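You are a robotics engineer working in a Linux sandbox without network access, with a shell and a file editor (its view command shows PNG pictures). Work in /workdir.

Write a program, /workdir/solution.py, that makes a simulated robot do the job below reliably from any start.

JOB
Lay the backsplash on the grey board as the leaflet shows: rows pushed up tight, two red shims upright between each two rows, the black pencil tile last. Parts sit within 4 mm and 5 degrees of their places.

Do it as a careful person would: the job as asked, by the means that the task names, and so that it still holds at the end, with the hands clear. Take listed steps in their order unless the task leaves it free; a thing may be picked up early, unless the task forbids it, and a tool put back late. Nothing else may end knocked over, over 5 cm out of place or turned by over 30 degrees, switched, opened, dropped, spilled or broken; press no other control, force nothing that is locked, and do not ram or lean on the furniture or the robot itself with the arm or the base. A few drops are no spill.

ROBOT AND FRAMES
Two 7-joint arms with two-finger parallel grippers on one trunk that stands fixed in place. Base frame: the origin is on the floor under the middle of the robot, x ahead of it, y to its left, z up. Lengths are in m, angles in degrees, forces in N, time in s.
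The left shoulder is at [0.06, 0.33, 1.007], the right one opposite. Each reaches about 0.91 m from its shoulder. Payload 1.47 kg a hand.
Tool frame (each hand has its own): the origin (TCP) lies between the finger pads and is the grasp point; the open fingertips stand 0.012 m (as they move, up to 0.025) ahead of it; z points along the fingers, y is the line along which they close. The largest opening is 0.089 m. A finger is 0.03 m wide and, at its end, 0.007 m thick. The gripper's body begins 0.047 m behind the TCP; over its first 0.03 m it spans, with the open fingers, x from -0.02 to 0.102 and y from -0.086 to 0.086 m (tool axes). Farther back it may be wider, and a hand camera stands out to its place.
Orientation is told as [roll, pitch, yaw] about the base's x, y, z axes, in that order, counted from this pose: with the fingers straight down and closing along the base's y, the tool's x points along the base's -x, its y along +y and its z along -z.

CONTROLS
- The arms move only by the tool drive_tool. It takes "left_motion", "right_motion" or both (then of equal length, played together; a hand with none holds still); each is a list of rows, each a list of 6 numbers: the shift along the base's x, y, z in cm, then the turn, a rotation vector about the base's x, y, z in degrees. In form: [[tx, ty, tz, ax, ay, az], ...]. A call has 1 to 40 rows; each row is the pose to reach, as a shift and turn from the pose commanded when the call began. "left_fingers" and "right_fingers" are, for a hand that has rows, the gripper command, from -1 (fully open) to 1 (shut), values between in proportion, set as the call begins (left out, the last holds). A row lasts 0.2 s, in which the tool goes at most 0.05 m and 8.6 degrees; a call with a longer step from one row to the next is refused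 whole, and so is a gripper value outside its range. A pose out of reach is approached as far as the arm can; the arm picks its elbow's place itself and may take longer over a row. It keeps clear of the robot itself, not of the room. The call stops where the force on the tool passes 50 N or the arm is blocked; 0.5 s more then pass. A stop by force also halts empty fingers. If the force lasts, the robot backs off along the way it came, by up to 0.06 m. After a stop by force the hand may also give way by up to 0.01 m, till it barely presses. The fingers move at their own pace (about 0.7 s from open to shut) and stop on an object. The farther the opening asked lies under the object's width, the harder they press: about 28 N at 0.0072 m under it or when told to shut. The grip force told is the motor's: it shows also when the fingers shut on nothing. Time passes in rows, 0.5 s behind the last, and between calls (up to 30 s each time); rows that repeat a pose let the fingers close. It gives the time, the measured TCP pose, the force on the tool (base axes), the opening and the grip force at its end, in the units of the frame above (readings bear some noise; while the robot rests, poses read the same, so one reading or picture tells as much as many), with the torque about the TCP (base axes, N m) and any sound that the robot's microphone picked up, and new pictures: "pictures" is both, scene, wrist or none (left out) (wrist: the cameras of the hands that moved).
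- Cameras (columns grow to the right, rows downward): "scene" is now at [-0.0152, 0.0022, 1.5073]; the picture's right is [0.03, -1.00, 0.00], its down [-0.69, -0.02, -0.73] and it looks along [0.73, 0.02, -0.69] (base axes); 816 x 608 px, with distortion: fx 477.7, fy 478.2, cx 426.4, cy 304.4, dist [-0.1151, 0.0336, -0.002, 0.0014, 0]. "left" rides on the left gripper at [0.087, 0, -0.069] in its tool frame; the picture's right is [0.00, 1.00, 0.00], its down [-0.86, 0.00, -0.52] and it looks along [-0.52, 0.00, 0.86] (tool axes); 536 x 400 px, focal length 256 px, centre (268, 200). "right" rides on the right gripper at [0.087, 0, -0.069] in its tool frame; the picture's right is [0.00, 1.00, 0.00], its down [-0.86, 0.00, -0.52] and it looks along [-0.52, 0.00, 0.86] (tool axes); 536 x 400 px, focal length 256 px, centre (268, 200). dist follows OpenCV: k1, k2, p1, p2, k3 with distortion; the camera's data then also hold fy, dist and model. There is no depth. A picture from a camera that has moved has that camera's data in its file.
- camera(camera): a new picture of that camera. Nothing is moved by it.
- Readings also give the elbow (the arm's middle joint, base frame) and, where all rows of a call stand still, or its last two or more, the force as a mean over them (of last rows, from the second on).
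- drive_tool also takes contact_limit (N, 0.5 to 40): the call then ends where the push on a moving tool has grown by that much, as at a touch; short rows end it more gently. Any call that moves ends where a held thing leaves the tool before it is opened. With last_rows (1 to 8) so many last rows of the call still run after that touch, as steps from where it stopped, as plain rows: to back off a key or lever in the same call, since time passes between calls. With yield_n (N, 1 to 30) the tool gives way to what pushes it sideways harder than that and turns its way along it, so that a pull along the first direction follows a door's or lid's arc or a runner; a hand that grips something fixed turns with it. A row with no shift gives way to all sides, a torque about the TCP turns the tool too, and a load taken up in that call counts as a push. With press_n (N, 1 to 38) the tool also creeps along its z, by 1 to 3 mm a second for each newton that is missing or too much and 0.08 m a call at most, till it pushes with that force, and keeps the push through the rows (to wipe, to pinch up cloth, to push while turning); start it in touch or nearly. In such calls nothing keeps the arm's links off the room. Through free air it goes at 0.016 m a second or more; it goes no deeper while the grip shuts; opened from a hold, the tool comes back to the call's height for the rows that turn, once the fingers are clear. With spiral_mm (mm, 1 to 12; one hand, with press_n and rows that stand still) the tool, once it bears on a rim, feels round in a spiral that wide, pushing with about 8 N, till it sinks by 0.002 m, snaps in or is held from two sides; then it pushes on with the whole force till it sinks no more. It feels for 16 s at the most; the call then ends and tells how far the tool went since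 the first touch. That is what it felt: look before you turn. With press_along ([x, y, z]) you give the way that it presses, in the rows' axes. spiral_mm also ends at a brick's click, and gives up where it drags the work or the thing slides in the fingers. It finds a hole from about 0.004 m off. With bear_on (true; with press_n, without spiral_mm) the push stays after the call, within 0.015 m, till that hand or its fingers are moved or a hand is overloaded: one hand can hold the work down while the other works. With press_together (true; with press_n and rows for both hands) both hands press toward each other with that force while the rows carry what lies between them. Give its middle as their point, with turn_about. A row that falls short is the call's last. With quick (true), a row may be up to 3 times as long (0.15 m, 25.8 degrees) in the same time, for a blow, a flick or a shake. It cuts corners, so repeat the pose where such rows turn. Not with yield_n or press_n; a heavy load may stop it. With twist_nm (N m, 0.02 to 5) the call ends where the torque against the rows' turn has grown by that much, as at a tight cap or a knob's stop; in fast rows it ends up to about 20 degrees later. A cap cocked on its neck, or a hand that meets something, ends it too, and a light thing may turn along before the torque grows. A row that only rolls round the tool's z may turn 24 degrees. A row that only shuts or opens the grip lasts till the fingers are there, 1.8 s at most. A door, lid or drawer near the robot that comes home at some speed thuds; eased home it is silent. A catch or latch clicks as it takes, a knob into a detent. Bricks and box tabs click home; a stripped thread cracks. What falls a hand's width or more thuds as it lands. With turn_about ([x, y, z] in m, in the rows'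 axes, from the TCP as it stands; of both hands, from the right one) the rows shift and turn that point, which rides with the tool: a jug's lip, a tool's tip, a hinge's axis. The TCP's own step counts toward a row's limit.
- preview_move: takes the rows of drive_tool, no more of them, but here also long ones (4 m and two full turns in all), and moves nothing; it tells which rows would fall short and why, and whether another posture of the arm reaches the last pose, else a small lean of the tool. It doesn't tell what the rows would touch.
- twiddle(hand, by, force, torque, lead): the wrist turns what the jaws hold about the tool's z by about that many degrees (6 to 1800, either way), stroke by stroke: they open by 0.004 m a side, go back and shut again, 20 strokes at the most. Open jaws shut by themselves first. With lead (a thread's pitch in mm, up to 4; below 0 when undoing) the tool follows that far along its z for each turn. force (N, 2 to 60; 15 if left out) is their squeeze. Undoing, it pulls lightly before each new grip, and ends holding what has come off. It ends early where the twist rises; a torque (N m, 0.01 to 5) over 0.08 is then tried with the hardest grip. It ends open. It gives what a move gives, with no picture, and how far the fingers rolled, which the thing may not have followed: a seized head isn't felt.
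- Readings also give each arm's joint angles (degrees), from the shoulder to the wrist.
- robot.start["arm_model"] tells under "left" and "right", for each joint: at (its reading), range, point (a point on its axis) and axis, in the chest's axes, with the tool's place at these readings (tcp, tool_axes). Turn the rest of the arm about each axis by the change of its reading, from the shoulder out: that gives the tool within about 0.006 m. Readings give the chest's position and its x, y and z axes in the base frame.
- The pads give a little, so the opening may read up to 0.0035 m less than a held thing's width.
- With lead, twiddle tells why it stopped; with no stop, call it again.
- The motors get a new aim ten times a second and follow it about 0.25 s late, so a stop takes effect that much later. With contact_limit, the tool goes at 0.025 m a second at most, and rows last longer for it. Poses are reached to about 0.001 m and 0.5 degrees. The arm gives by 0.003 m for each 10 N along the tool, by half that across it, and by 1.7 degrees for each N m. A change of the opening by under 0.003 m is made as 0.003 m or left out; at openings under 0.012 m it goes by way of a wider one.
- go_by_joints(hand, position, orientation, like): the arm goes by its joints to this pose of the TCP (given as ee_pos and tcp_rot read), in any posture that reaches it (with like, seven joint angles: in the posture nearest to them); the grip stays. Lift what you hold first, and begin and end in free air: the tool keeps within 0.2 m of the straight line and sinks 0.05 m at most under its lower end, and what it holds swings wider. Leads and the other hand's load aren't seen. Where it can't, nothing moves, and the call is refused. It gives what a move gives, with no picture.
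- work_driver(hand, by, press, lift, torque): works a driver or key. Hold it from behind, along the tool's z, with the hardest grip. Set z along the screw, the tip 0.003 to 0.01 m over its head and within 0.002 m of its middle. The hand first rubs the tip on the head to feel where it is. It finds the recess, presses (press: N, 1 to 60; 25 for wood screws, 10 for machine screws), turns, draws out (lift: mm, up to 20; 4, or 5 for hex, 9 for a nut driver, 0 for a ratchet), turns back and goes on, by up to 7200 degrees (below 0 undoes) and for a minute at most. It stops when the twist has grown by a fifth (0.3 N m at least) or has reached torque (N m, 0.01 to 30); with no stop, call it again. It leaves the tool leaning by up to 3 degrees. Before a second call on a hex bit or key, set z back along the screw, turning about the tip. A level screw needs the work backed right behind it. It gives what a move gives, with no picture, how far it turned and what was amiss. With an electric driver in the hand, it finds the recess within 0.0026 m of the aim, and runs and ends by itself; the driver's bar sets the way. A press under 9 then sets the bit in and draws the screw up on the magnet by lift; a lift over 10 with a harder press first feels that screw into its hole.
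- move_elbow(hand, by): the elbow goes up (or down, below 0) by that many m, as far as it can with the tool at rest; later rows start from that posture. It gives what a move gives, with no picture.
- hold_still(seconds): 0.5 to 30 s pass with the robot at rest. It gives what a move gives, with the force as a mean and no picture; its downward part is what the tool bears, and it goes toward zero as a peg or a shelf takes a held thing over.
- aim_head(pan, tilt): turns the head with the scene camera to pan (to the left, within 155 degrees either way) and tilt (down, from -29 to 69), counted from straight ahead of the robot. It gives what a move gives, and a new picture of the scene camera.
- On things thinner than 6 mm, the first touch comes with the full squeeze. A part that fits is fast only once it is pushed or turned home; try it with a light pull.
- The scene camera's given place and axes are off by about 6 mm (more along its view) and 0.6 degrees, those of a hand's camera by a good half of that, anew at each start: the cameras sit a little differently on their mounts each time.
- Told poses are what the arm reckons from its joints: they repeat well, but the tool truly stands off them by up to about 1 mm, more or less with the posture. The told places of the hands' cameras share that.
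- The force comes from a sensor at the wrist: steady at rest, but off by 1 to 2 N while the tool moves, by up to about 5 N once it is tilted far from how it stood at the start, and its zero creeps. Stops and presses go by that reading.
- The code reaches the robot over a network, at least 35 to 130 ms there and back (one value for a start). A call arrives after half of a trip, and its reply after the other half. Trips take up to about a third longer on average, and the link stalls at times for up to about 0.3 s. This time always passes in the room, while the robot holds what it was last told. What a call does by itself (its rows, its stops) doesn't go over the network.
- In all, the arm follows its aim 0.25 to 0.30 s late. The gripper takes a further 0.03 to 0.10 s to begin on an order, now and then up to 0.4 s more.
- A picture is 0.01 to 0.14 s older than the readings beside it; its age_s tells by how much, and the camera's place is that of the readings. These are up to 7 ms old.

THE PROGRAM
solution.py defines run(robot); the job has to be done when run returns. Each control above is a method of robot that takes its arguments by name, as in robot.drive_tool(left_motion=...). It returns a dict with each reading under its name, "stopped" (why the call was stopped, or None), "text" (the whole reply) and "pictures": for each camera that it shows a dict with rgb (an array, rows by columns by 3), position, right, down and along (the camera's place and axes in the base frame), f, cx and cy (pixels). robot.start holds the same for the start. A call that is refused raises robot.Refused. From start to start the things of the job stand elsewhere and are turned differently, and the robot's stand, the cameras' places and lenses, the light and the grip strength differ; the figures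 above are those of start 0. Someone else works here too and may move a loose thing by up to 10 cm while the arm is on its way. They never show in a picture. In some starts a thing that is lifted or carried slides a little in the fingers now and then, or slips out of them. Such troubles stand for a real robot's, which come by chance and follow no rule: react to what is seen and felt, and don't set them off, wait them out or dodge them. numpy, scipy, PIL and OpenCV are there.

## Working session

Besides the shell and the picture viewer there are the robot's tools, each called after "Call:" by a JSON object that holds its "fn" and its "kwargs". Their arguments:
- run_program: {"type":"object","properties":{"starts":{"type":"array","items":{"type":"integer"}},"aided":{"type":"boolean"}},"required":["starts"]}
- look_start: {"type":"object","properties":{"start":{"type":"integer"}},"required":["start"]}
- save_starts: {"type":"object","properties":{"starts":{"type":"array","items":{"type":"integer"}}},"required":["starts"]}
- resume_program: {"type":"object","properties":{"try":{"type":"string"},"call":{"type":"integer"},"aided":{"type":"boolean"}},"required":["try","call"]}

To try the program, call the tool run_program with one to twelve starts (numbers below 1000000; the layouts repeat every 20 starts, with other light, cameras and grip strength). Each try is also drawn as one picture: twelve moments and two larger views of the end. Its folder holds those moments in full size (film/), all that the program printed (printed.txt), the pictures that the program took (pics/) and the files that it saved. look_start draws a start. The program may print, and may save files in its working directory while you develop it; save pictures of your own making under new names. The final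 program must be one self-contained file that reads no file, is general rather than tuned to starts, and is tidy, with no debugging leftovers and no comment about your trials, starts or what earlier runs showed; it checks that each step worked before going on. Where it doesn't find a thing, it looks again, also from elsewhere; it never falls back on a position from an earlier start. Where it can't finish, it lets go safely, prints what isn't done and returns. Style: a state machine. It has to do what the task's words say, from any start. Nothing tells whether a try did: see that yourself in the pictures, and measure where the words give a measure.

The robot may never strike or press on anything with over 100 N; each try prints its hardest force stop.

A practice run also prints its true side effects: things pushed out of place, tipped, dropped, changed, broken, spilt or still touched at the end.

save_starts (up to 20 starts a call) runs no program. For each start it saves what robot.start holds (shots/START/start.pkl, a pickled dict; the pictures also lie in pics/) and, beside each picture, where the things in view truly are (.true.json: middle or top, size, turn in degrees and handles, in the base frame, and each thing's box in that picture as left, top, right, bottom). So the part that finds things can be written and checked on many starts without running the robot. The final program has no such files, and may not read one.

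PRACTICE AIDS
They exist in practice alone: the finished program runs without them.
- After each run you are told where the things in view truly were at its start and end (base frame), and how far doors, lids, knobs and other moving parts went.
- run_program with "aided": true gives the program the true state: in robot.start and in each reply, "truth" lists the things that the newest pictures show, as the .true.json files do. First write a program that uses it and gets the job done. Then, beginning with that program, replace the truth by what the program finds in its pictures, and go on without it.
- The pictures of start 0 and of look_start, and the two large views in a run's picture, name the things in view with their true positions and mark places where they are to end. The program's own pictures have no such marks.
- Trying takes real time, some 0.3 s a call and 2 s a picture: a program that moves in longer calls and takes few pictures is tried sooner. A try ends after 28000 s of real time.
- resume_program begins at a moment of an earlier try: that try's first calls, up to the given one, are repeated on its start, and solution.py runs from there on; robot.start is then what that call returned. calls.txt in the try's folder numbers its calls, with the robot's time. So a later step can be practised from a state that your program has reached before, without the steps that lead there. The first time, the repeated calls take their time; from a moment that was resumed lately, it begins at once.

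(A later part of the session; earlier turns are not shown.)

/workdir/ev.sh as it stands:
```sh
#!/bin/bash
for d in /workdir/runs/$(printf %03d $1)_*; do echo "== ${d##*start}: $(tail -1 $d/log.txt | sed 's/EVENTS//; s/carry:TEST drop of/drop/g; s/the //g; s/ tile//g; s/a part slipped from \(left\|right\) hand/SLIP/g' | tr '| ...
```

Call:
{"fn": "run_program", "kwargs": {"starts": [7,13,14,15,16,17], "aided": true}}

```text
start 7: the program ran to its end; ended at 3288 s after 1309 calls; force stops 0; side effects: none; picture: runs/016_start7/film.png
truly, at the start (base frame, m): white tile middle [0.434, 0.222, 0.745], turned -4.0 degrees; green tile middle [0.446, -0.262, 0.745], turned 24.0 degrees; blue half tile middle [0.554, -0.255, 0.745], turned 29.0 degrees; green half tile middle [0.553, 0.393, 0.745], turned 16.0 degrees; white tile middle [0.593, 0.314, 0.745], turned 0.0 degrees; white tile middle [0.441, 0.394, 0.745], turned -2.0 degrees; tile shim middle [0.715, 0.362, 0.764], turned -90.0 degrees; tile shim middle [0.715, -0.218, 0.764], turned -90.0 degrees; blue tile middle [0.618, -0.402, 0.745], turned 20.0 degrees; white tile middle [0.465, 0.322, 0.745], turned 0.0 degrees; green half tile middle [0.632, -0.263, 0.745], turned -7.0 degrees; tile shim middle [0.715, 0.3, 0.764], turned -90.0 degrees; tile shim middle [0.715, -0.28, 0.764], turned -90.0 degrees; white half tile middle [0.654, 0.385, 0.745], turned -14.0 degrees; blue tile middle [0.461, -0.367, 0.745], turned 7.0 degrees; white tile middle [0.594, 0.218, 0.745], turned -25.0 degrees
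truly, at the end (base frame, m): white tile middle [0.445, 0.092, 0.756], turned -90.0 degrees; green tile middle [0.445, -0.019, 0.756], turned 90.0 degrees; blue half tile middle [0.445, -0.099, 0.756], turned 90.0 degrees; green half tile middle [0.499, 0.12, 0.756], turned -90.0 degrees; white tile middle [0.638, 0.303, 0.745], turned -113.0 degrees; white tile middle [0.561, -0.018, 0.756], turned -90.0 degrees; tile shim middle [0.715, 0.362, 0.764], turned -90.0 degrees; tile shim middle [0.472, 0.119, 0.771], turned -90.0 degrees; blue tile middle [0.618, -0.402, 0.745], turned 20.0 degrees; white tile middle [0.499, -0.072, 0.756], turned -90.0 degrees; green half tile middle [0.557, -0.098, 0.756], turned 91.0 degrees; tile shim middle [0.715, 0.3, 0.764], turned -90.0 degrees; tile shim middle [0.472, -0.102, 0.771], turned -90.0 degrees; white half tile middle [0.654, 0.385, 0.745], turned -14.0 degrees; blue tile middle [0.557, 0.091, 0.756], turned 90.0 degrees; white tile middle [0.5, 0.037, 0.756], turned -90.0 degrees
Not done: the shim of row 2 at +110 mm is missing; the shim of row 3 at +110 mm is missing; the shim of row 3 at -110 mm is missing; the white half tile of row 4 at +110 mm is missing; the blue tile of row 4 at +28 mm is missing; the white tile of row 4 at -82 mm is missing; the shim of row 4 at +110 mm is missing; the shim of row 4 at -110 mm is missing; the pencil tile of row 5 at +0 mm is missing; the blue tile of row 3 at +82 mm is off its place; the white tile of row 3 at -28 mm is off its place.
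calls 1309 t 3287.7 setbacks 31

start 13: the program ran to its end; ended at 2523 s after 1009 calls; force stops 0; side effects: none; picture: runs/016_start13/film.png
truly, at the start (base frame, m): white tile middle [0.433, 0.223, 0.745], turned -5.0 degrees; green tile middle [0.42, -0.291, 0.745], turned 1.0 degrees; blue half tile middle [0.525, -0.291, 0.745], turned 0.0 degrees; green half tile middle [0.564, 0.417, 0.745], turned -1.0 degrees; white tile middle [0.588, 0.31, 0.745], turned -2.0 degrees; white tile middle [0.441, 0.426, 0.745], turned 8.0 degrees; tile shim middle [0.715, 0.362, 0.764], turned -90.0 degrees; tile shim middle [0.715, -0.218, 0.764], turned -90.0 degrees; blue tile middle [0.602, -0.374, 0.745], turned 2.0 degrees; white tile middle [0.431, 0.322, 0.745], turned -33.0 degrees; green half tile middle [0.644, -0.297, 0.745], turned -4.0 degrees; tile shim middle [0.715, 0.3, 0.764], turned -90.0 degrees; tile shim middle [0.715, -0.28, 0.764], turned -90.0 degrees; white half tile middle [0.654, 0.419, 0.745], turned 26.0 degrees; blue tile middle [0.475, -0.378, 0.745], turned -27.0 degrees; white tile middle [0.57, 0.215, 0.745], turned -5.0 degrees
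truly, at the end (base frame, m): white tile middle [0.567, 0.515, 0.745], turned 0.0 degrees; green tile middle [0.445, -0.017, 0.756], turned 90.0 degrees; blue half tile middle [0.445, -0.101, 0.756], turned 90.0 degrees; green half tile middle [0.501, 0.119, 0.756], turned -180.0 degrees; white tile middle [0.501, -0.073, 0.756], turned -90.0 degrees; white tile middle [0.441, 0.426, 0.745], turned 8.0 degrees; tile shim middle [0.715, 0.362, 0.764], turned -90.0 degrees; tile shim middle [0.507, -0.27, 0.742], turned 0.0 degrees; blue tile middle [0.602, -0.374, 0.745], turned 2.0 degrees; white tile middle [0.506, 0.036, 0.756], turned -90.0 degrees; green half tile middle [0.644, -0.297, 0.745], turned -4.0 degrees; tile shim middle [0.715, 0.3, 0.764], turned -90.0 degrees; tile shim middle [0.715, -0.28, 0.764], turned -90.0 degrees; white half tile middle [0.654, 0.419, 0.745], turned 26.0 degrees; blue tile middle [0.475, -0.378, 0.745], turned -27.0 degrees; white tile middle [0.445, 0.091, 0.756], turned -90.0 degrees
Not done: the shim of row 2 at +110 mm is missing; the shim of row 2 at -110 mm is missing; the blue tile of row 3 at +82 mm is missing; the white tile of row 3 at -28 mm is missing; the green half tile of row 3 at -110 mm is missing; the shim of row 3 at +110 mm is missing; the shim of row 3 at -110 mm is missing; the white half tile of row 4 at +110 mm is missing; the blue tile of row 4 at +28 mm is missing; the white tile of row 4 at -82 mm is missing; the shim of row 4 at +110 mm is missing; the shim of row 4 at -110 mm is missing; the pencil tile of row 5 at +0 mm is missing; the white tile of row 2 at +28 mm is off its place.
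calls 1009 t 2522.6 setbacks 31

start 14: the program ran to its end; ended at 2467 s after 998 calls; force stops 0; side effects: none; picture: runs/016_start14/film.png
truly, at the start (base frame, m): white tile middle [0.41, 0.115, 0.745], turned 4.0 degrees; green tile middle [0.38, -0.354, 0.745], turned 36.0 degrees; blue half tile middle [0.495, -0.41, 0.745], turned -5.0 degrees; green half tile middle [0.51, 0.29, 0.745], turned -2.0 degrees; white tile middle [0.533, 0.222, 0.745], turned -2.0 degrees; white tile middle [0.389, 0.311, 0.745], turned 0.0 degrees; tile shim middle [0.665, 0.262, 0.764], turned -90.0 degrees; tile shim middle [0.665, -0.318, 0.764], turned -90.0 degrees; blue tile middle [0.545, -0.497, 0.745], turned 23.0 degrees; white tile middle [0.387, 0.19, 0.745], turned -3.0 degrees; green half tile middle [0.588, -0.349, 0.745], turned 4.0 degrees; tile shim middle [0.665, 0.2, 0.764], turned -90.0 degrees; tile shim middle [0.665, -0.38, 0.764], turned -90.0 degrees; white half tile middle [0.583, 0.338, 0.745], turned -12.0 degrees; blue tile middle [0.394, -0.475, 0.745], turned -25.0 degrees; white tile middle [0.543, 0.112, 0.745], turned -8.0 degrees
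truly, at the end (base frame, m): white tile middle [0.471, 0.401, 0.745], turned 1.0 degrees; green tile middle [0.395, -0.119, 0.756], turned 90.0 degrees; blue half tile middle [0.395, -0.199, 0.756], turned 90.0 degrees; green half tile middle [0.451, 0.019, 0.756], turned -90.0 degrees; white tile middle [0.451, -0.173, 0.756], turned -90.0 degrees; white tile middle [0.395, -0.01, 0.756], turned -90.0 degrees; tile shim middle [0.665, 0.262, 0.764], turned -90.0 degrees; tile shim middle [0.501, -0.341, 0.742], turned -180.0 degrees; blue tile middle [0.545, -0.497, 0.745], turned 23.0 degrees; white tile middle [0.404, 0.188, 0.745], turned -94.0 degrees; green half tile middle [0.588, -0.349, 0.745], turned 4.0 degrees; tile shim middle [0.665, 0.2, 0.764], turned -90.0 degrees; tile shim middle [0.665, -0.38, 0.764], turned -90.0 degrees; white half tile middle [0.583, 0.338, 0.745], turned -12.0 degrees; blue tile middle [0.394, -0.475, 0.745], turned -25.0 degrees; white tile middle [0.456, -0.064, 0.756], turned -90.0 degrees
Not done: the shim of row 2 at +110 mm is missing; the shim of row 2 at -110 mm is missing; the blue tile of row 3 at +82 mm is missing; the white tile of row 3 at -28 mm is missing; the green half tile of row 3 at -110 mm is missing; the shim of row 3 at +110 mm is missing; the shim of row 3 at -110 mm is missing; the white half tile of row 4 at +110 mm is missing; the blue tile of row 4 at +28 mm is missing; the white tile of row 4 at -82 mm is missing; the shim of row 4 at +110 mm is missing; the shim of row 4 at -110 mm is missing; the pencil tile of row 5 at +0 mm is missing; the white tile of row 2 at +28 mm is off its place.
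calls 998 t 2466.6 setbacks 31

start 15: the program ran to its end; ended at 1595 s after 673 calls; force stops 0; side effects: none; picture: runs/016_start15/film.png
truly, at the start (base frame, m): white tile middle [0.404, 0.22, 0.745], turned -4.0 degrees; green tile middle [0.372, -0.261, 0.745], turned 4.0 degrees; blue half tile middle [0.511, -0.284, 0.745], turned -9.0 degrees; green half tile middle [0.512, 0.433, 0.745], turned -1.0 degrees; white tile middle [0.563, 0.308, 0.745], turned 4.0 degrees; white tile middle [0.396, 0.404, 0.745], turned -7.0 degrees; tile shim middle [0.665, 0.362, 0.764], turned -90.0 degrees; tile shim middle [0.665, -0.218, 0.764], turned -90.0 degrees; blue tile middle [0.535, -0.395, 0.745], turned 22.0 degrees; white tile middle [0.381, 0.318, 0.745], turned -5.0 degrees; green half tile middle [0.597, -0.26, 0.745], turned 6.0 degrees; tile shim middle [0.665, 0.3, 0.764], turned -90.0 degrees; tile shim middle [0.665, -0.28, 0.764], turned -90.0 degrees; white half tile middle [0.583, 0.387, 0.745], turned 2.0 degrees; blue tile middle [0.402, -0.404, 0.745], turned 6.0 degrees; white tile middle [0.551, 0.198, 0.745], turned -1.0 degrees
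truly, at the end (base frame, m): white tile middle [0.395, 0.091, 0.756], turned -90.0 degrees; green tile middle [0.395, -0.018, 0.756], turned 90.0 degrees; blue half tile middle [0.395, -0.1, 0.756], turned 90.0 degrees; green half tile middle [0.45, 0.119, 0.756], turned -92.0 degrees; white tile middle [0.447, 0.035, 0.756], turned -90.0 degrees; white tile middle [0.51, -0.017, 0.756], turned -90.0 degrees; tile shim middle [0.665, 0.362, 0.764], turned -90.0 degrees; tile shim middle [0.423, 0.122, 0.771], turned -92.0 degrees; blue tile middle [0.533, -0.402, 0.745], turned 104.0 degrees; white tile middle [0.449, -0.073, 0.756], turned -89.0 degrees; green half tile middle [0.506, -0.1, 0.756], turned 90.0 degrees; tile shim middle [0.665, 0.3, 0.764], turned -90.0 degrees; tile shim middle [0.422, -0.101, 0.771], turned -89.0 degrees; white half tile middle [0.583, 0.387, 0.745], turned 2.0 degrees; blue tile middle [0.504, 0.092, 0.756], turned 90.0 degrees; white tile middle [0.551, 0.198, 0.745], turned -1.0 degrees
Not done: the shim of row 3 at +110 mm is missing; the shim of row 3 at -110 mm is missing; the white half tile of row 4 at +110 mm is missing; the blue tile of row 4 at +28 mm is missing; the white tile of row 4 at -82 mm is missing; the shim of row 4 at +110 mm is missing; the shim of row 4 at -110 mm is missing; the pencil tile of row 5 at +0 mm is missing; the shim of row 2 at +110 mm is off its place; the shim of row 2 at -110 mm is off its place; the white tile of row 3 at -28 mm is off its place.
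calls 673 t 1595.2 setbacks 31

start 16: the program ran to its end; ended at 1887 s after 806 calls; force stops 0; side effects: none; picture: runs/016_start16/film.png
truly, at the start (base frame, m): white tile middle [0.36, 0.321, 0.745], turned 2.0 degrees; green tile middle [0.354, -0.177, 0.745], turned 14.0 degrees; blue half tile middle [0.457, -0.206, 0.745], turned 6.0 degrees; green half tile middle [0.462, 0.528, 0.745], turned -13.0 degrees; white tile middle [0.496, 0.414, 0.745], turned -2.0 degrees; white tile middle [0.349, 0.482, 0.745], turned -2.0 degrees; tile shim middle [0.615, 0.462, 0.764], turned -90.0 degrees; tile shim middle [0.615, -0.118, 0.764], turned -90.0 degrees; blue tile middle [0.499, -0.291, 0.745], turned -19.0 degrees; white tile middle [0.345, 0.397, 0.745], turned 8.0 degrees; green half tile middle [0.526, -0.163, 0.745], turned 0.0 degrees; tile shim middle [0.615, 0.4, 0.764], turned -90.0 degrees; tile shim middle [0.615, -0.18, 0.764], turned -90.0 degrees; white half tile middle [0.556, 0.51, 0.745], turned -2.0 degrees; blue tile middle [0.353, -0.287, 0.745], turned -32.0 degrees; white tile middle [0.493, 0.315, 0.745], turned 10.0 degrees
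truly, at the end (base frame, m): white tile middle [0.345, 0.193, 0.756], turned -90.0 degrees; green tile middle [0.345, 0.083, 0.756], turned 90.0 degrees; blue half tile middle [0.345, 0.0, 0.756], turned 90.0 degrees; green half tile middle [0.335, 0.376, 0.765], turned -96.0 degrees; white tile middle [0.399, 0.138, 0.756], turned -90.0 degrees; white tile middle [0.461, 0.083, 0.756], turned -90.0 degrees; tile shim middle [0.615, 0.462, 0.764], turned -90.0 degrees; tile shim middle [0.452, -0.14, 0.742], turned 0.0 degrees; blue tile middle [0.462, 0.192, 0.756], turned 90.0 degrees; white tile middle [0.466, 0.512, 0.745], turned -87.0 degrees; green half tile middle [0.399, 0.22, 0.756], turned 180.0 degrees; tile shim middle [0.615, 0.4, 0.764], turned -90.0 degrees; tile shim middle [0.372, 0.001, 0.771], turned -90.0 degrees; white half tile middle [0.556, 0.51, 0.745], turned -2.0 degrees; blue tile middle [0.353, -0.287, 0.745], turned -32.0 degrees; white tile middle [0.399, 0.027, 0.756], turned -90.0 degrees
No green half tile is in sight and in reach.
Not done: the green half tile of row 3 at -110 mm is missing; the shim of row 3 at +110 mm is missing; the shim of row 3 at -110 mm is missing; the white half tile of row 4 at +110 mm is missing; the blue tile of row 4 at +28 mm is missing; the white tile of row 4 at -82 mm is missing; the shim of row 4 at +110 mm is missing; the shim of row 4 at -110 mm is missing; the pencil tile of row 5 at +0 mm is missing; the shim of row 2 at +110 mm is off its place; the blue tile of row 3 at +82 mm is off its place; the white tile of row 3 at -28 mm is off its place.
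calls 806 t 1886.6 setbacks 7

start 17: the program ran to its end; ended at 1640 s after 665 calls; force stops 0; side effects: none; picture: runs/016_start17/film.png
truly, at the start (base frame, m): white tile middle [0.349, 0.111, 0.745], turned 2.0 degrees; green tile middle [0.353, -0.365, 0.745], turned -14.0 degrees; blue half tile middle [0.466, -0.399, 0.745], turned 8.0 degrees; green half tile middle [0.461, 0.336, 0.745], turned 5.0 degrees; white tile middle [0.523, 0.216, 0.745], turned 7.0 degrees; white tile middle [0.364, 0.323, 0.745], turned 4.0 degrees; tile shim middle [0.615, 0.262, 0.764], turned -90.0 degrees; tile shim middle [0.615, -0.318, 0.764], turned -90.0 degrees; blue tile middle [0.515, -0.484, 0.745], turned 19.0 degrees; white tile middle [0.336, 0.204, 0.745], turned 10.0 degrees; green half tile middle [0.461, -0.321, 0.745], turned -3.0 degrees; tile shim middle [0.615, 0.2, 0.764], turned -90.0 degrees; tile shim middle [0.615, -0.38, 0.764], turned -90.0 degrees; white half tile middle [0.539, 0.336, 0.745], turned -33.0 degrees; blue tile middle [0.344, -0.47, 0.745], turned 35.0 degrees; white tile middle [0.494, 0.145, 0.745], turned 0.0 degrees
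truly, at the end (base frame, m): white tile middle [0.345, -0.008, 0.756], turned -90.0 degrees; green tile middle [0.345, -0.118, 0.756], turned 90.0 degrees; blue half tile middle [0.345, -0.2, 0.756], turned 90.0 degrees; green half tile middle [0.47, 0.253, 0.765], turned 91.0 degrees; white tile middle [0.461, -0.118, 0.756], turned -90.0 degrees; white tile middle [0.399, -0.063, 0.756], turned -90.0 degrees; tile shim middle [0.615, 0.262, 0.764], turned -90.0 degrees; tile shim middle [0.372, -0.2, 0.771], turned -90.0 degrees; blue tile middle [0.525, -0.501, 0.745], turned 100.0 degrees; white tile middle [0.385, 0.219, 0.745], turned -99.0 degrees; green half tile middle [0.399, 0.019, 0.756], turned 90.0 degrees; tile shim middle [0.372, 0.018, 0.771], turned -90.0 degrees; tile shim middle [0.615, -0.38, 0.764], turned -90.0 degrees; white half tile middle [0.539, 0.336, 0.745], turned -33.0 degrees; blue tile middle [0.461, -0.007, 0.756], turned 90.0 degrees; white tile middle [0.399, -0.173, 0.756], turned -90.0 degrees
No green half tile is in sight and in reach.
Not done: the green half tile of row 3 at -110 mm is missing; the shim of row 3 at +110 mm is missing; the shim of row 3 at -110 mm is missing; the white half tile of row 4 at +110 mm is missing; the blue tile of row 4 at +28 mm is missing; the white tile of row 4 at -82 mm is missing; the shim of row 4 at +110 mm is missing; the shim of row 4 at -110 mm is missing; the pencil tile of row 5 at +0 mm is missing; the blue tile of row 3 at +82 mm is off its place; the white tile of row 3 at -28 mm is off its place.
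calls 665 t 1639.6 setbacks 6
```

```bash
cd /workdir && ls && wc -l src/*.py && ./ev.sh 16 | head -150
```

```text
__pycache__
ba.py
build.sh
cs.py
ed.py
ev.sh
head.py
kin.py
leaf.py
lg.sh
lib.py
lv.sh
m1.py
m2.py
m3.py
mont.py
mount_left.npy
mount_right.npy
old
pics
rp.py
runs
sb.sh
shots
solution.py
src
start0
t1.py
t2.py
t_bare.py
t_chk.py
t_col.py
t_det.py
t_err.py
t_fit.py
t_hand.py
t_ik.py
t_j.py
t_leaf.py
t_log.py
t_shim.py
t_slide.py
t_unit.py
t_up.py
tri.py
v
  144 src/a_model.py
  281 src/b_vision.py
  202 src/c_arm.py
  217 src/d_bench.py
  750 src/e_job.py
  137 src/z_dev.py
 1731 total
== 13:  37:carry:SLIP|53:PARK|61:SHIFT|112:drop green half|138:grip:fingers missed white|188:carry:SLIP|204:PARK|216:STAND_UP|219:approach:shim is not where it was|235:PARK|246:STAND_UP|249:approach:shim is not where it was|264:PARK|275:STAND_UP|279:approach:shim is not where it was|(morePARK )| 305:STAND_UP|309:approach:shim is not where it was|(moreSTAND_UP )| (moreapproach:shim is not where it was )| 523:SHIFT|1007:approach:shim is not where it was|
== 14:  28:PARK|32:turn_over:fingers met something beside flip me|42:PARK|46:turn_over:fingers met something beside flip me|63:FREE|73:PARK|80:drop white|95:PARK|113:grip:fingers met something beside blue half|216:drop shim|226:grip:fingers missed shim|(morePARK )| 267:STAND_UP|270:approach:shim is not where it was|296:STAND_UP|303:SHIFT|307:approach:shim is not where it was|333:STAND_UP|336:approach:shim is not where it was|362:STAND_UP|365:approach:shim is not where it was|(moreSTAND_UP )| (moreapproach:shim is not where it was )| 630:SHIFT|996:approach:shim is not where it was|
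== 15:  27:PARK|36:TURN_OVER|47:PARK|56:TURN_OVER|65:PARK|74:TURN_OVER|83:grip:fingers met something beside upturned|98:PARK|107:TURN_OVER|(morePARK )| (moreTURN_OVER )| 174:drop blue half|210:SHIFT|259:SHIFT|300:drop shim|372:CENTRE|388:CENTRE|397:CENTRE|408:SHIFT|473:drop shim|481:approach:shim is not where it was|488:approach:shim is not where it was|495:approach:shim is not where it was|502:approach:shim is not where it was|(moreapproach:shim is not where it was )| 554:grip:fingers missed shim|671:approach:shim is not where it was|
== 16:  28:PARK|37:TURN_OVER|46:PARK|50:turn_over:fingers met something beside flip me|61:PARK|70:TURN_OVER|79:PARK|88:TURN_OVER|(morePARK )| 125:TURN_OVER|(moreTURN_OVER )| 175:turn_over:SLIP|248:turn_over:fingers met something beside upturned|327:drop green|387:approach:green half is not where it was|399:SEEK|411:SEEK|423:SEEK|486:drop shim|517:STAND_UP|528:SEEK|558:STAND_UP|(moreSEEK )| 599:STAND_UP|647:carry:SLIP|682:STAND_UP|(moreSTAND_UP )| 775:SEEK|
== 17:  28:PARK|37:TURN_OVER|47:PARK|56:TURN_OVER|65:PARK|74:TURN_OVER|89:PARK|98:TURN_OVER|(morePARK )| (moreTURN_OVER )| 139:SEEK|148:SEEK|157:SEEK|177:carry:SLIP|191:SEEK|(moreSEEK )| 220:drop blue half|325:carry:SLIP|338:park:SLIP|381:drop white|432:SHIFT|495:drop shim|522:STAND_UP|557:STAND_UP|592:STAND_UP|610:SHIFT|
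== 7:  27:PARK|36:TURN_OVER|45:PARK|54:TURN_OVER|65:PARK|74:TURN_OVER|101:PARK|107:turn_over:SLIP|(morePARK )| 135:TURN_OVER|149:SEEK|158:SEEK|167:SEEK|230:drop green half|254:SEEK|(moreSEEK )| 292:grip:fingers missed white|371:drop shim|383:FREE|405:STAND_UP|413:approach:shim is not where it was|453:STAND_UP|520:SHIFT|564:drop shim|576:FREE|598:STAND_UP|601:approach:shim is not where it was|627:STAND_UP|630:approach:shim is not where it was|(moreSTAND_UP )| 662:centre:fingers met shim of row 2 at +110 mm|692:approach:shim is not where it was|(moreapproach:shim is not where it was )| 912:park:SLIP|1209:CENTRE|1273:grip:fingers missed shim|1307:approach:shim is not where it was|
```

```bash
cd /workdir && cat src/a_model.py src/b_vision.py
```

```text
"""Lay the backsplash sample on the grey board with two arms.

The head camera finds the board and the parts.  Each hand camera is calibrated on the board's screws and then
measures every part before the grip and after the release.  A row is laid a finger's width from the one before it,
two shims go into that gap, and the row is pushed up tight and measured.  The pencil tile comes last.

A part that was moved or has slipped from the fingers is searched for and looked at from three sides.  If it lies
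askew or in the way, it is first put down on a free spot of the table.  There a fallen shim is stood on its legs and
an upturned tile is turned over.

Lengths are in metres, angles in degrees.  Board coordinates: u runs away from the inner face of the near batten,
v to the left of the board's middle, h upward from the grey face.
"""
from collections import Counter, namedtuple
from dataclasses import dataclass, replace
from enum import Enum, auto
from itertools import cycle, product

import cv2
import numpy as np
from scipy.optimize import least_squares
from scipy.spatial.transform import Rotation

# ---------------------------------------------------------------------------------------------------- the kit

# How a part's colour shows: the height down to which the sides have it, the doubt in that height, the radius of the
# upper edges, and the width of the bare rim around it.
Glaze = namedtuple("Glaze", "foot doubt radius rim")
# size: length, width, height.  turn: the angle after which the outline is the same again.
# depth: how far below the upper face the fingertips go.
Kind = namedtuple("Kind", "name colour size glaze turn depth", defaults=(180, 0.0075))

FULL, HALF = (0.105, 0.050, 0.010), (0.050, 0.050, 0.010)
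GLAZES = {"white": Glaze(0.008, 0.003, 0.0025, 0.0),
          "green": Glaze(0.0055, 0.003, 0.0025, 0.0),
          "blue": Glaze(0.0055, 0.003, 0.0025, 0.0)}
WHITE, GREEN, BLUE = (Kind(f"{c} tile", c, FULL, glaze) for c, glaze in GLAZES.items())
WHITE_HALF, GREEN_HALF, BLUE_HALF = (Kind(f"{c} half tile", c, HALF, glaze, 90) for c, glaze in GLAZES.items())
PENCIL = Kind("pencil tile", "black", (0.269, 0.016, 0.016), Glaze(0.004, 0.004, 0.006, 0.001), depth=0.0125)
TILES = (WHITE, GREEN, BLUE, WHITE_HALF, GREEN_HALF, BLUE_HALF, PENCIL)
UPTURNED = tuple(Kind("upturned tile", "bare", size, GLAZES["white"], turn) for size, turn in ((FULL, 180), (HALF, 90)))
BOARD = Kind("board", "grey", (0.275, 0.271, 0.011), Glaze(0.011, 0.0, 0.0, 0.0))

# A shim is shaped like a U and stands on its legs.  When it lies flat, its first axis points to the legs' ends.
SHIM = Kind("shim", "red", (0.026, 0.0044, 0.040), Glaze(0.0, 0.0, 0.0, 0.0), depth=0.018)
FLAT_SHIM = SHIM._replace(size=(0.040, 0.026, 0.0044), depth=0.0037)
TO_UPEND = (FLAT_SHIM, *UPTURNED)
CORNERS = np.array(list(product((-1, 1), repeat=3)))
SHIM_BLOCKS = np.array([CORNERS * (0.004, 0.0022, 0.020) + (-0.009, 0, 0),
                        CORNERS * (0.004, 0.0022, 0.020) + (0.009, 0, 0),
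                        CORNERS * (0.013, 0.0022, 0.007) + (0, 0, 0.013)])

# The leaflet's rows, from the near batten on: each tile with the v of its middle.
ROWS = (((WHITE, 0.0825), (GREEN, -0.0275), (BLUE_HALF, -0.110)),
        ((GREEN_HALF, 0.110), (WHITE, 0.0275), (WHITE, -0.0825)),
        ((BLUE, 0.0825), (WHITE, -0.0275), (GREEN_HALF, -0.110)),
        ((WHITE_HALF, 0.110), (BLUE, 0.0275), (WHITE, -0.0825)))
SHIM_V = 0.110
JOINT = SHIM.size[1]
PITCH = FULL[1] + JOINT

BOARD_HEIGHT = 0.751          # nominal; each hand feels for the true height
BATTEN_WIDTH, BATTEN_HEIGHT = 0.018, 0.008
SCREWS = np.array([(u, v, 0.0085) for u in (-0.009, 0.130, 0.2605) for v in (-0.1445, 0.1445)])
RACK, RACK_FLOOR = (0.028, 0.164, 0.022), 0.004

UP = np.array([0.0, 0.0, 1.0])


def spin(angle, axis="z"):
    return Rotation.from_euler(axis, angle, degrees=True).as_matrix()


def wrap(angle, period):
    return (angle + period / 2) % period - period / 2


def lattice(first, second, third=0.0):
    """Points (first[i], second[j], third) as an array of rows and columns."""
    return np.stack(np.broadcast_arrays(np.asarray(first)[:, None], np.asarray(second)[None, :], third), -1)


@dataclass(eq=False)
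class Frame:
    """A place and three axes (the columns of a matrix)."""
    origin: np.ndarray
    axes: np.ndarray

    def outward(self, local):
        return np.asarray(local) @ self.axes.T + self.origin

    def inward(self, points):
        return (np.asarray(points) - self.origin) @ self.axes

    @property
    def yaw(self):
        return np.degrees(np.arctan2(self.axes[1, 0], self.axes[0, 0]))


@dataclass(eq=False)
class Part(Frame):
    """A part of the kit, with the origin in its middle; match tells how well the pictures bore it out."""
    kind: Kind
    match: float = 0.9

    @property
    def half(self):
        return np.array(self.kind.size) / 2

    @property
    def top(self):
        """The height of the highest corner."""
        return self.origin[2] + abs(self.axes[2]) @ self.half

    @property
    def footprint(self):
        """Points all over the part, a little above its underside."""
        along, across = np.linspace(-1, 1, 21) * self.half[0], np.linspace(-1, 1, 7) * self.half[1]
        return self.outward(lattice(along, across, 0.004 - self.half[2]))

    def distance(self, points):
        """Distance of points from the part's outline seen from above; negative inside."""
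        flat = np.array(points, float)
        flat[..., 2] = self.origin[2]
        beyond = np.abs(self.inward(flat)[..., :2]) - self.half[:2]
        return np.linalg.norm(np.maximum(beyond, 0), axis=-1) + np.minimum(beyond.max(-1), 0)

    def resting_on(self, floor):
        """The same part, level on a floor."""
        return replace(self, origin=np.append(self.origin[:2], floor + self.half[2]), axes=spin(self.yaw))


def as_it_lies(shim):
    """A shim in any attitude, described such that the fingers can take it from above by two edges that are level."""
    slopes = abs(shim.axes[2])
    if shim.axes[2, 2] > 0.9:
        return shim
    closing = 0 if slopes[0] < max(slopes[2], 0.1) else 2
    along, upward = sorted({0, 1, 2} - {closing}, key=lambda axis: slopes[axis])
    first, third = -shim.axes[:, along], shim.axes[:, upward] * np.sign(shim.axes[2, upward])
    size = tuple(SHIM.size[axis] for axis in (along, closing, upward))
    kind = FLAT_SHIM if size == FLAT_SHIM.size else SHIM._replace(size=size, depth=min(0.84 * size[2], 0.0075))
    return replace(shim, axes=np.column_stack([first, np.cross(third, first), third]), kind=kind)


# ----------------------------------------------------------------------------------------------------- vision

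def ramp(values, low, high):
    return np.clip((values - low) / (high - low), 0, 1)


class View:
    """A picture with its camera's pose, corrected for the way the camera sits on its mount."""

    def __init__(self, picture, mount=np.zeros(6), grey=None, hidden=()):
        self.picture = picture
        self.logs = np.log(np.asarray(picture["rgb"], np.float32) + 5)
        self.grey = np.zeros(3, np.float32) if grey is None else grey
        self.signals = {}
        self.remount(mount)
        self.clear = np.zeros(self.logs.shape[:2], np.float32)
        self.clear[2:-2, 2:-2] = 1
        self.clear[self.silhouette(hidden) > 0] = 0

    def remount(self, mount):
        told = Frame(np.array(self.picture["position"], float),
                     np.column_stack([self.picture[k] for k in ("right", "down", "along")]))
        self.camera = Frame(told.outward(mount[:3]), told.axes @ Rotation.from_rotvec(mount[3:]).as_matrix())

    def project(self, points):
        local, lens = self.camera.inward(points), self.picture
        depth = np.maximum(local[..., 2], 0.01)
        x, y = local[..., 0] / depth, local[..., 1] / depth
        if lens.get("dist") is not None:
            k1, k2, p1, p2, k3 = lens["dist"]
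            r2 = x * x + y * y
            gain = 1 + r2 * (k1 + r2 * (k2 + r2 * k3))
            x, y = (x * gain + 2 * p1 * x * y + p2 * (r2 + 2 * x * x),
                    y * gain + p1 * (r2 + 2 * y * y) + 2 * p2 * x * y)
        return np.stack([lens["f"] * x + lens["cx"], lens.get("fy", lens["f"]) * y + lens["cy"]], -1)

    def silhouette(self, blocks):
        """A mask of the pixels that some blocks take up, each given by its corners."""
        mask = np.zeros(self.clear.shape, np.uint8)
        for corners in blocks:
            cv2.fillConvexPoly(mask, cv2.convexHull((4 * self.project(corners)).astype(np.int32)), 1, shift=2)
        return mask

    def along_ray(self, point, z):
        """The point at height z that the camera sees in line with the given one."""
        ray = point - self.camera.origin
        return point + ray * (z - point[2]) / ray[2]

    @staticmethod
    def read(image, pixels):
        """Values of an image at a two-dimensional array of pixel positions."""
        pixels = pixels.astype(np.float32)
        return cv2.remap(image, pixels[..., 0], pixels[..., 1], cv2.INTER_LINEAR)

    def signal(self, colour):
        """An image that runs from 0 to about 1 with the likeness to a colour; the board serves as grey card."""
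        if colour not in self.signals:
            r, g, b = np.moveaxis(self.logs - self.grey, -1, 0)
            light, cool, green = (r + g + b) / 3, b - r, g - (r + b) / 2
            neutral = np.minimum(ramp(-cool, -0.30, -0.12), ramp(-green, -0.14, -0.07))
            self.signals[colour] = {
                "grey": lambda: ramp(cool, 0.0, 0.4),
                "white": lambda: ramp(b, -0.3, 0.45) * neutral,
                "green": lambda: ramp(green, 0.02, 0.17) * ramp(cool, -0.40, -0.15),
                "blue": lambda: ramp(cool, -0.05, 0.35) * ramp(-green, -0.14, -0.06),
                "black": lambda: ramp(-r, 0.0, 0.7) * ramp(cool, -0.45, -0.2) * neutral,
                "red": lambda: ramp(r - g, 0.25, 0.9),
                "bare": lambda: ramp(-abs(cool + 0.22), -0.105, -0.045) * ramp(light, -0.5, -0.25) * neutral,
            }[colour]().astype(np.float32)
        return self.signals[colour]

    def unexplained(self, colour, known):
        """The signal of a colour, apart from what the known parts account for; bare clay does not pass for white."""
        blocks = [part.outward(CORNERS * (part.half + 0.003)) for part in known if part.kind.colour == colour]
        signal = self.signal(colour) * self.clear * (1 - self.silhouette(blocks))
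        return signal * (1 - self.signal("bare")) if colour == "white" else signal

    def mean_logs(self, points):
        """The median log colour at those of the points that are in sight."""
        pixels = self.project(points.reshape(1, -1, 3))
        return np.median(self.read(self.logs, pixels)[self.read(self.clear, pixels) > 0.99], axis=0)


def search(view, kind, frame, span_u, span_v, floor, known=(), cell=0.002):
    """Further parts of a kind that lie flat at the height floor within two spans of a frame, the best first."""
    length, width, height = kind.size
    border = int(np.hypot(length, width) / 2 / cell) + 8
    us, vs = (np.arange(low - border * cell, high + border * cell, cell) for low, high in (span_u, span_v))
    points = frame.outward(lattice(us, vs))
    points[..., 2] = floor + (kind.glaze.foot + height) / 2
    pixels = view.project(points)
    plan, seen = view.read(view.signal(kind.colour), pixels), view.read(view.clear, pixels) > 0.99
    fresh = view.read(view.unexplained(kind.colour, known), pixels)
    core = cv2.blur(plan * seen, (int(0.6 * width / cell) | 1,) * 2) > 0.4
    core[:border] = core[-border:] = core[:, :border] = core[:, -border:] = False
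    middles = np.argwhere(core)
    if not len(middles):
        return []
    inside, outside = (cv2.blur(np.where(seen, image, fill).astype(np.float32), (2, 2)).ravel()
                       for image, fill in (((plan + 3 * fresh) / 4, 0.2), (fresh, 0.6)))
    along, across = np.linspace(-1, 1, 12) * (length / 2 - 0.005), np.linspace(-1, 1, 6) * (width / 2 - 0.005)
    strips = [lattice(along, [sign * (width / 2 + 0.0055)]) for sign in (-1, 1)]
    strips += [lattice([sign * (length / 2 + 0.0055)], across) for sign in (-1, 1)]
    index = middles @ (len(vs), 1)
    yaws = np.arange(-kind.turn / 2, kind.turn / 2, np.degrees(0.004 / length))

    def mean(image, offsets, yaw):
        steps = np.ceil(offsets.reshape(-1, 3) @ spin(yaw)[:2].T / cell).astype(int) @ (len(vs), 1)
        return image[index[:, None] + steps].mean(1)

    scores = []
    for yaw in yaws:
        around = np.array([mean(outside, strip, yaw) for strip in strips])
        scores.append(mean(inside, lattice(along, across), yaw) - (around.max(0) + around.mean(0)) / 2)
    best, turns = np.max(scores, 0), yaws[np.argmax(scores, 0)]
    found = []
    while best.max() > 0.28:
        k = best.argmax()
        origin = np.append(points[tuple(middles[k])][:2], floor + height / 2)
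        found.append(Part(origin, spin(frame.yaw + turns[k]), kind, best[k]))
        best[found[-1].distance(points[middles[:, 0], middles[:, 1]]) < 0.4 * width] = 0
    return found


def red_patches(view, frame, span_u, span_v, z, known=(), cell=0.001):
    """The middles of further shim-sized red patches within two spans of a frame, taken to lie at height z."""
    points = frame.outward(lattice(np.arange(*span_u, cell), np.arange(*span_v, cell)))
    points[..., 2] = z
    red = (view.read(view.unexplained("red", known), view.project(points)) > 0.4).astype(np.uint8)
    count, labels = cv2.connectedComponents(cv2.morphologyEx(red, cv2.MORPH_OPEN, np.ones((5, 5))))
    patches = sorted((points[labels == label] for label in range(1, count)), key=len, reverse=True)
    return [patch.mean(0) for patch in patches if 0.0001 < len(patch) * cell ** 2 < 0.003]


def outline(view, part, above):
    """Points (in the part's axes) on the edges that bound the part's colour in a view, with the edges' ways."""
    foot, _, radius, rim = part.kind.glaze
    half = part.half - (rim, rim, 0)
    bounds = np.array([UP * foot - half, half])
    eye = part.inward(view.camera.origin)
    facing = np.array([eye < bounds[0], eye > bounds[1]])
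    points, ways = [], []
    for way, (a, b) in enumerate(((1, 2), (0, 2), (0, 1))):
        low, high = bounds[:, way]
        for i, j in ((0, 0), (0, 1), (1, 0), (1, 1)):
            if facing[i, a] == facing[j, b] or high - low < 0.0125:
                continue
            corner, outward, direction = np.zeros(3), np.zeros(3), np.eye(3)[way]
            corner[[a, b]], outward[[a, b]] = (bounds[i, a], bounds[j, b]), (2 * i - 1, 2 * j - 1)
            if outward[2] > 0:
                normal = np.cross(direction, eye - corner)
                corner += radius * (normal * np.sign(normal @ outward) / np.linalg.norm(normal) - outward)
            stations = np.linspace(low + 0.003, high - 0.003, int(np.clip((high - low) / 0.002, 8, 30)))
            points += [corner + direction * station for station in stations]
            ways += [direction] * len(stations)
    keep = part.outward(points)[:, 2] > above
    return np.array(points)[keep], np.array(ways)[keep]


Edges = namedtuple("Edges", "points pixels normals strengths doubts")


def edges(view, part, reach, above):
    """Where the colour ends across a part's outline, up to reach away from it."""
    points, ways = outline(view, part, above)
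    if not len(points):
        return Edges(points, np.zeros((0, 2)), np.zeros((0, 2)), np.zeros(0), np.zeros(0))
    pixels = view.project(part.outward(points))
    tangents = view.project(part.outward(points + 0.001 * ways)) - pixels
    tangents /= np.linalg.norm(tangents, axis=1, keepdims=True) + 1e-9
    normals = tangents[:, ::-1] * (1, -1)
    normals *= np.sign(((pixels - view.project(part.origin)) * normals).sum(1, keepdims=True))
    foot, doubt, *_ = part.kind.glaze
    lower = points - UP * doubt * np.isclose(points[:, 2:] + part.half[2], foot)
    doubts = abs(((view.project(part.outward(lower)) - pixels) * normals).sum(1))

    span = max(2.5, reach * view.picture["f"] / np.linalg.norm(part.origin - view.camera.origin))
    offsets = np.arange(-np.ceil(span) - 2, np.ceil(span) + 2.1, 0.5)
    lines = pixels[:, None] + offsets[:, None] * normals[:, None]
    profiles = np.mean([view.read(view.signal(part.kind.colour), lines + k * tangents[:, None]) for k in (-1, 0, 1)], 0)
    seen = view.read(view.clear, lines) > 0.99
    drops = (profiles[:, :-6] - profiles[:, 6:] + profiles[:, 2:-4] - profiles[:, 4:-2]) * (seen[:, :-6] & seen[:, 6:])
    offsets = offsets[3:-3]
    peak = np.clip((drops * (1 - 0.3 * (offsets / span) ** 2)).argmax(1), 1, len(offsets) - 2)
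    before, top, after = (drops[np.arange(len(points)), peak + k] for k in (-1, 0, 1))
    shifts = offsets[peak] + 0.25 * np.clip((after - before) / np.maximum(2 * top - before - after, 1e-6), -2, 2)
    keep = seen[:, seen.shape[1] // 2 - 4:seen.shape[1] // 2 + 5].all(1)
    return Edges(*(values[keep] for values in (points, pixels + shifts[:, None] * normals, normals, top, doubts)))


# How far a part may be off along and about its own axes.
FLAT, UNTURNED = (0.01, 0.01, 0, 0, 0, 10), (0.01, 0.01, 0, 0, 0, 0)
LEANING, ANY_WAY = (0.008, 0.002, 0, 6, 0, 0.3), (0.01, 0.01, 0.01, 10, 10, 10)


def refine(views, part, freedom=FLAT, reach=0.008, above=-np.inf):
    """Fit a part's outline to the pictures; its match is the share of the outline that they bear out."""
    scale = np.array(freedom, float)

    def moved(steps):
        change = steps * scale
        return replace(part, origin=part.outward(change[:3]),
                       axes=part.axes @ Rotation.from_rotvec(change[3:], degrees=True).as_matrix())

    def misses(steps, found):
        trial = moved(steps)
        return np.concatenate([((view.project(trial.outward(edge.points)) - edge.pixels) * edge.normals).sum(1)
                               / np.hypot(1, edge.doubts / 1.5) for view, edge in zip(views, found)])

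    steps = np.zeros(6)
    for span, softness in ((reach, 3.0), (reach * 0.6, 2.0), (reach * 0.3, 1.5), (0.0015, 1.5)):
        found = [edges(view, moved(steps), span, above) for view in views]
        strong = np.concatenate([edge.strengths for edge in found]) > 0.2
        if strong.sum() < 8:
            return replace(part, match=0.0)
        steps = least_squares(lambda s: np.append(misses(s, found)[strong], s * softness), steps,
                              loss="cauchy", f_scale=softness, max_nfev=15).x
    return replace(moved(steps), match=np.mean(strong & (abs(misses(steps, found)) < 1.8)))


def best_match(parts):
    return max(parts, key=lambda part: part.match, default=None)


def fit_standing(views, shim, above):
    """Fit a shim that stands on its legs and may lean either way; only what is above a height is in sight."""
    foot = shim.outward((0, 0, 0.005 - shim.half[2]))
    leans = [spin(shim.yaw) @ spin(lean, "x") for lean in (0, -18, 18)]
    return best_match(refine(views, Part(foot + axes[:, 2] * (shim.half[2] - 0.005), axes, SHIM), LEANING, above=above)
                      for axes in leans)


def red_masks(views, near, known):
    """In each view, the red pixels about a point that belong to none of the known shims."""
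    return [(view.unexplained("red", known) > 0.5) * view.silhouette([near + 0.045 * CORNERS]) for view in views]


def triangulate(views, masks, near):
    """The point in line with the middles of the masks."""
    middles = [np.argwhere(mask).mean(0)[::-1] for mask in masks]
    return least_squares(lambda point: np.ravel([view.project(point) for view in views] - np.array(middles)),
                         near, x_scale=0.001).x


def fit_fallen(views, masks, middle):
    """The shim, in whatever attitude, whose silhouettes agree best with the masks, and how well they do."""
    areas = [cv2.countNonZero(mask) for mask in masks]

    def overlap(shim):
        drawn = [view.silhouette(shim.outward(SHIM_BLOCKS)) for view in views]
        shared = [cv2.countNonZero(mask & shape) for mask, shape in zip(masks, drawn)]
        return sum(shared) / (sum(areas) + sum(map(cv2.countNonZero, drawn)) - sum(shared))

    attitudes = Rotation.from_quat(np.random.default_rng(0).normal(size=(1500, 4))).as_matrix()
    trials = sorted((Part(middle - 0.002 * axes[:, 2], axes, SHIM) for axes in attitudes), key=overlap)
    best = max((refine(views, trial, ANY_WAY, 0.005) for trial in trials[-12:]), key=overlap)
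    best = max((best, replace(best, axes=best.axes * (-1, 1, -1))), key=overlap)
    return best, overlap(best)


def find_screw(view, guess, radius):
    """The pixel of a dark screw head on a batten within radius of a guess, or None."""
    cell, rim = 0.0004, 18
    steps = np.arange(-int(radius / cell) - rim, int(radius / cell) + rim + 1) * cell
    points = guess + lattice(steps, steps)
    pixels = view.project(points)
    red = view.read(np.exp(view.logs[..., 0]), pixels)
    offsets = lattice(*[np.arange(-rim, rim + 1) * cell] * 2)
    distance = np.linalg.norm(offsets, axis=-1)
    ring, disc = ((distance > 0.0052) & (distance < 0.007)).astype(np.uint8), (distance < 0.0018).astype(np.uint8)
    around = cv2.erode(red * (view.read(view.clear, pixels) > 0.99), ring)
    score = ((around - cv2.dilate(red, disc)) / (around + 10))[rim:-rim, rim:-rim]
    i, j = np.unravel_index(score.argmax(), score.shape)
    if score[i, j] < 0.2:
        return None
    patch = red[i:i + 2 * rim + 1, j:j + 2 * rim + 1]
    bright, dark = np.median(patch[ring > 0]), patch[disc > 0].mean()
    weights = ramp((bright - patch) / (bright - dark), 0.25, 0.75) * (distance < 0.0062)
    return view.project(points[i + rim, j + rim] + np.tensordot(weights, offsets, 2) / weights.sum())
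```

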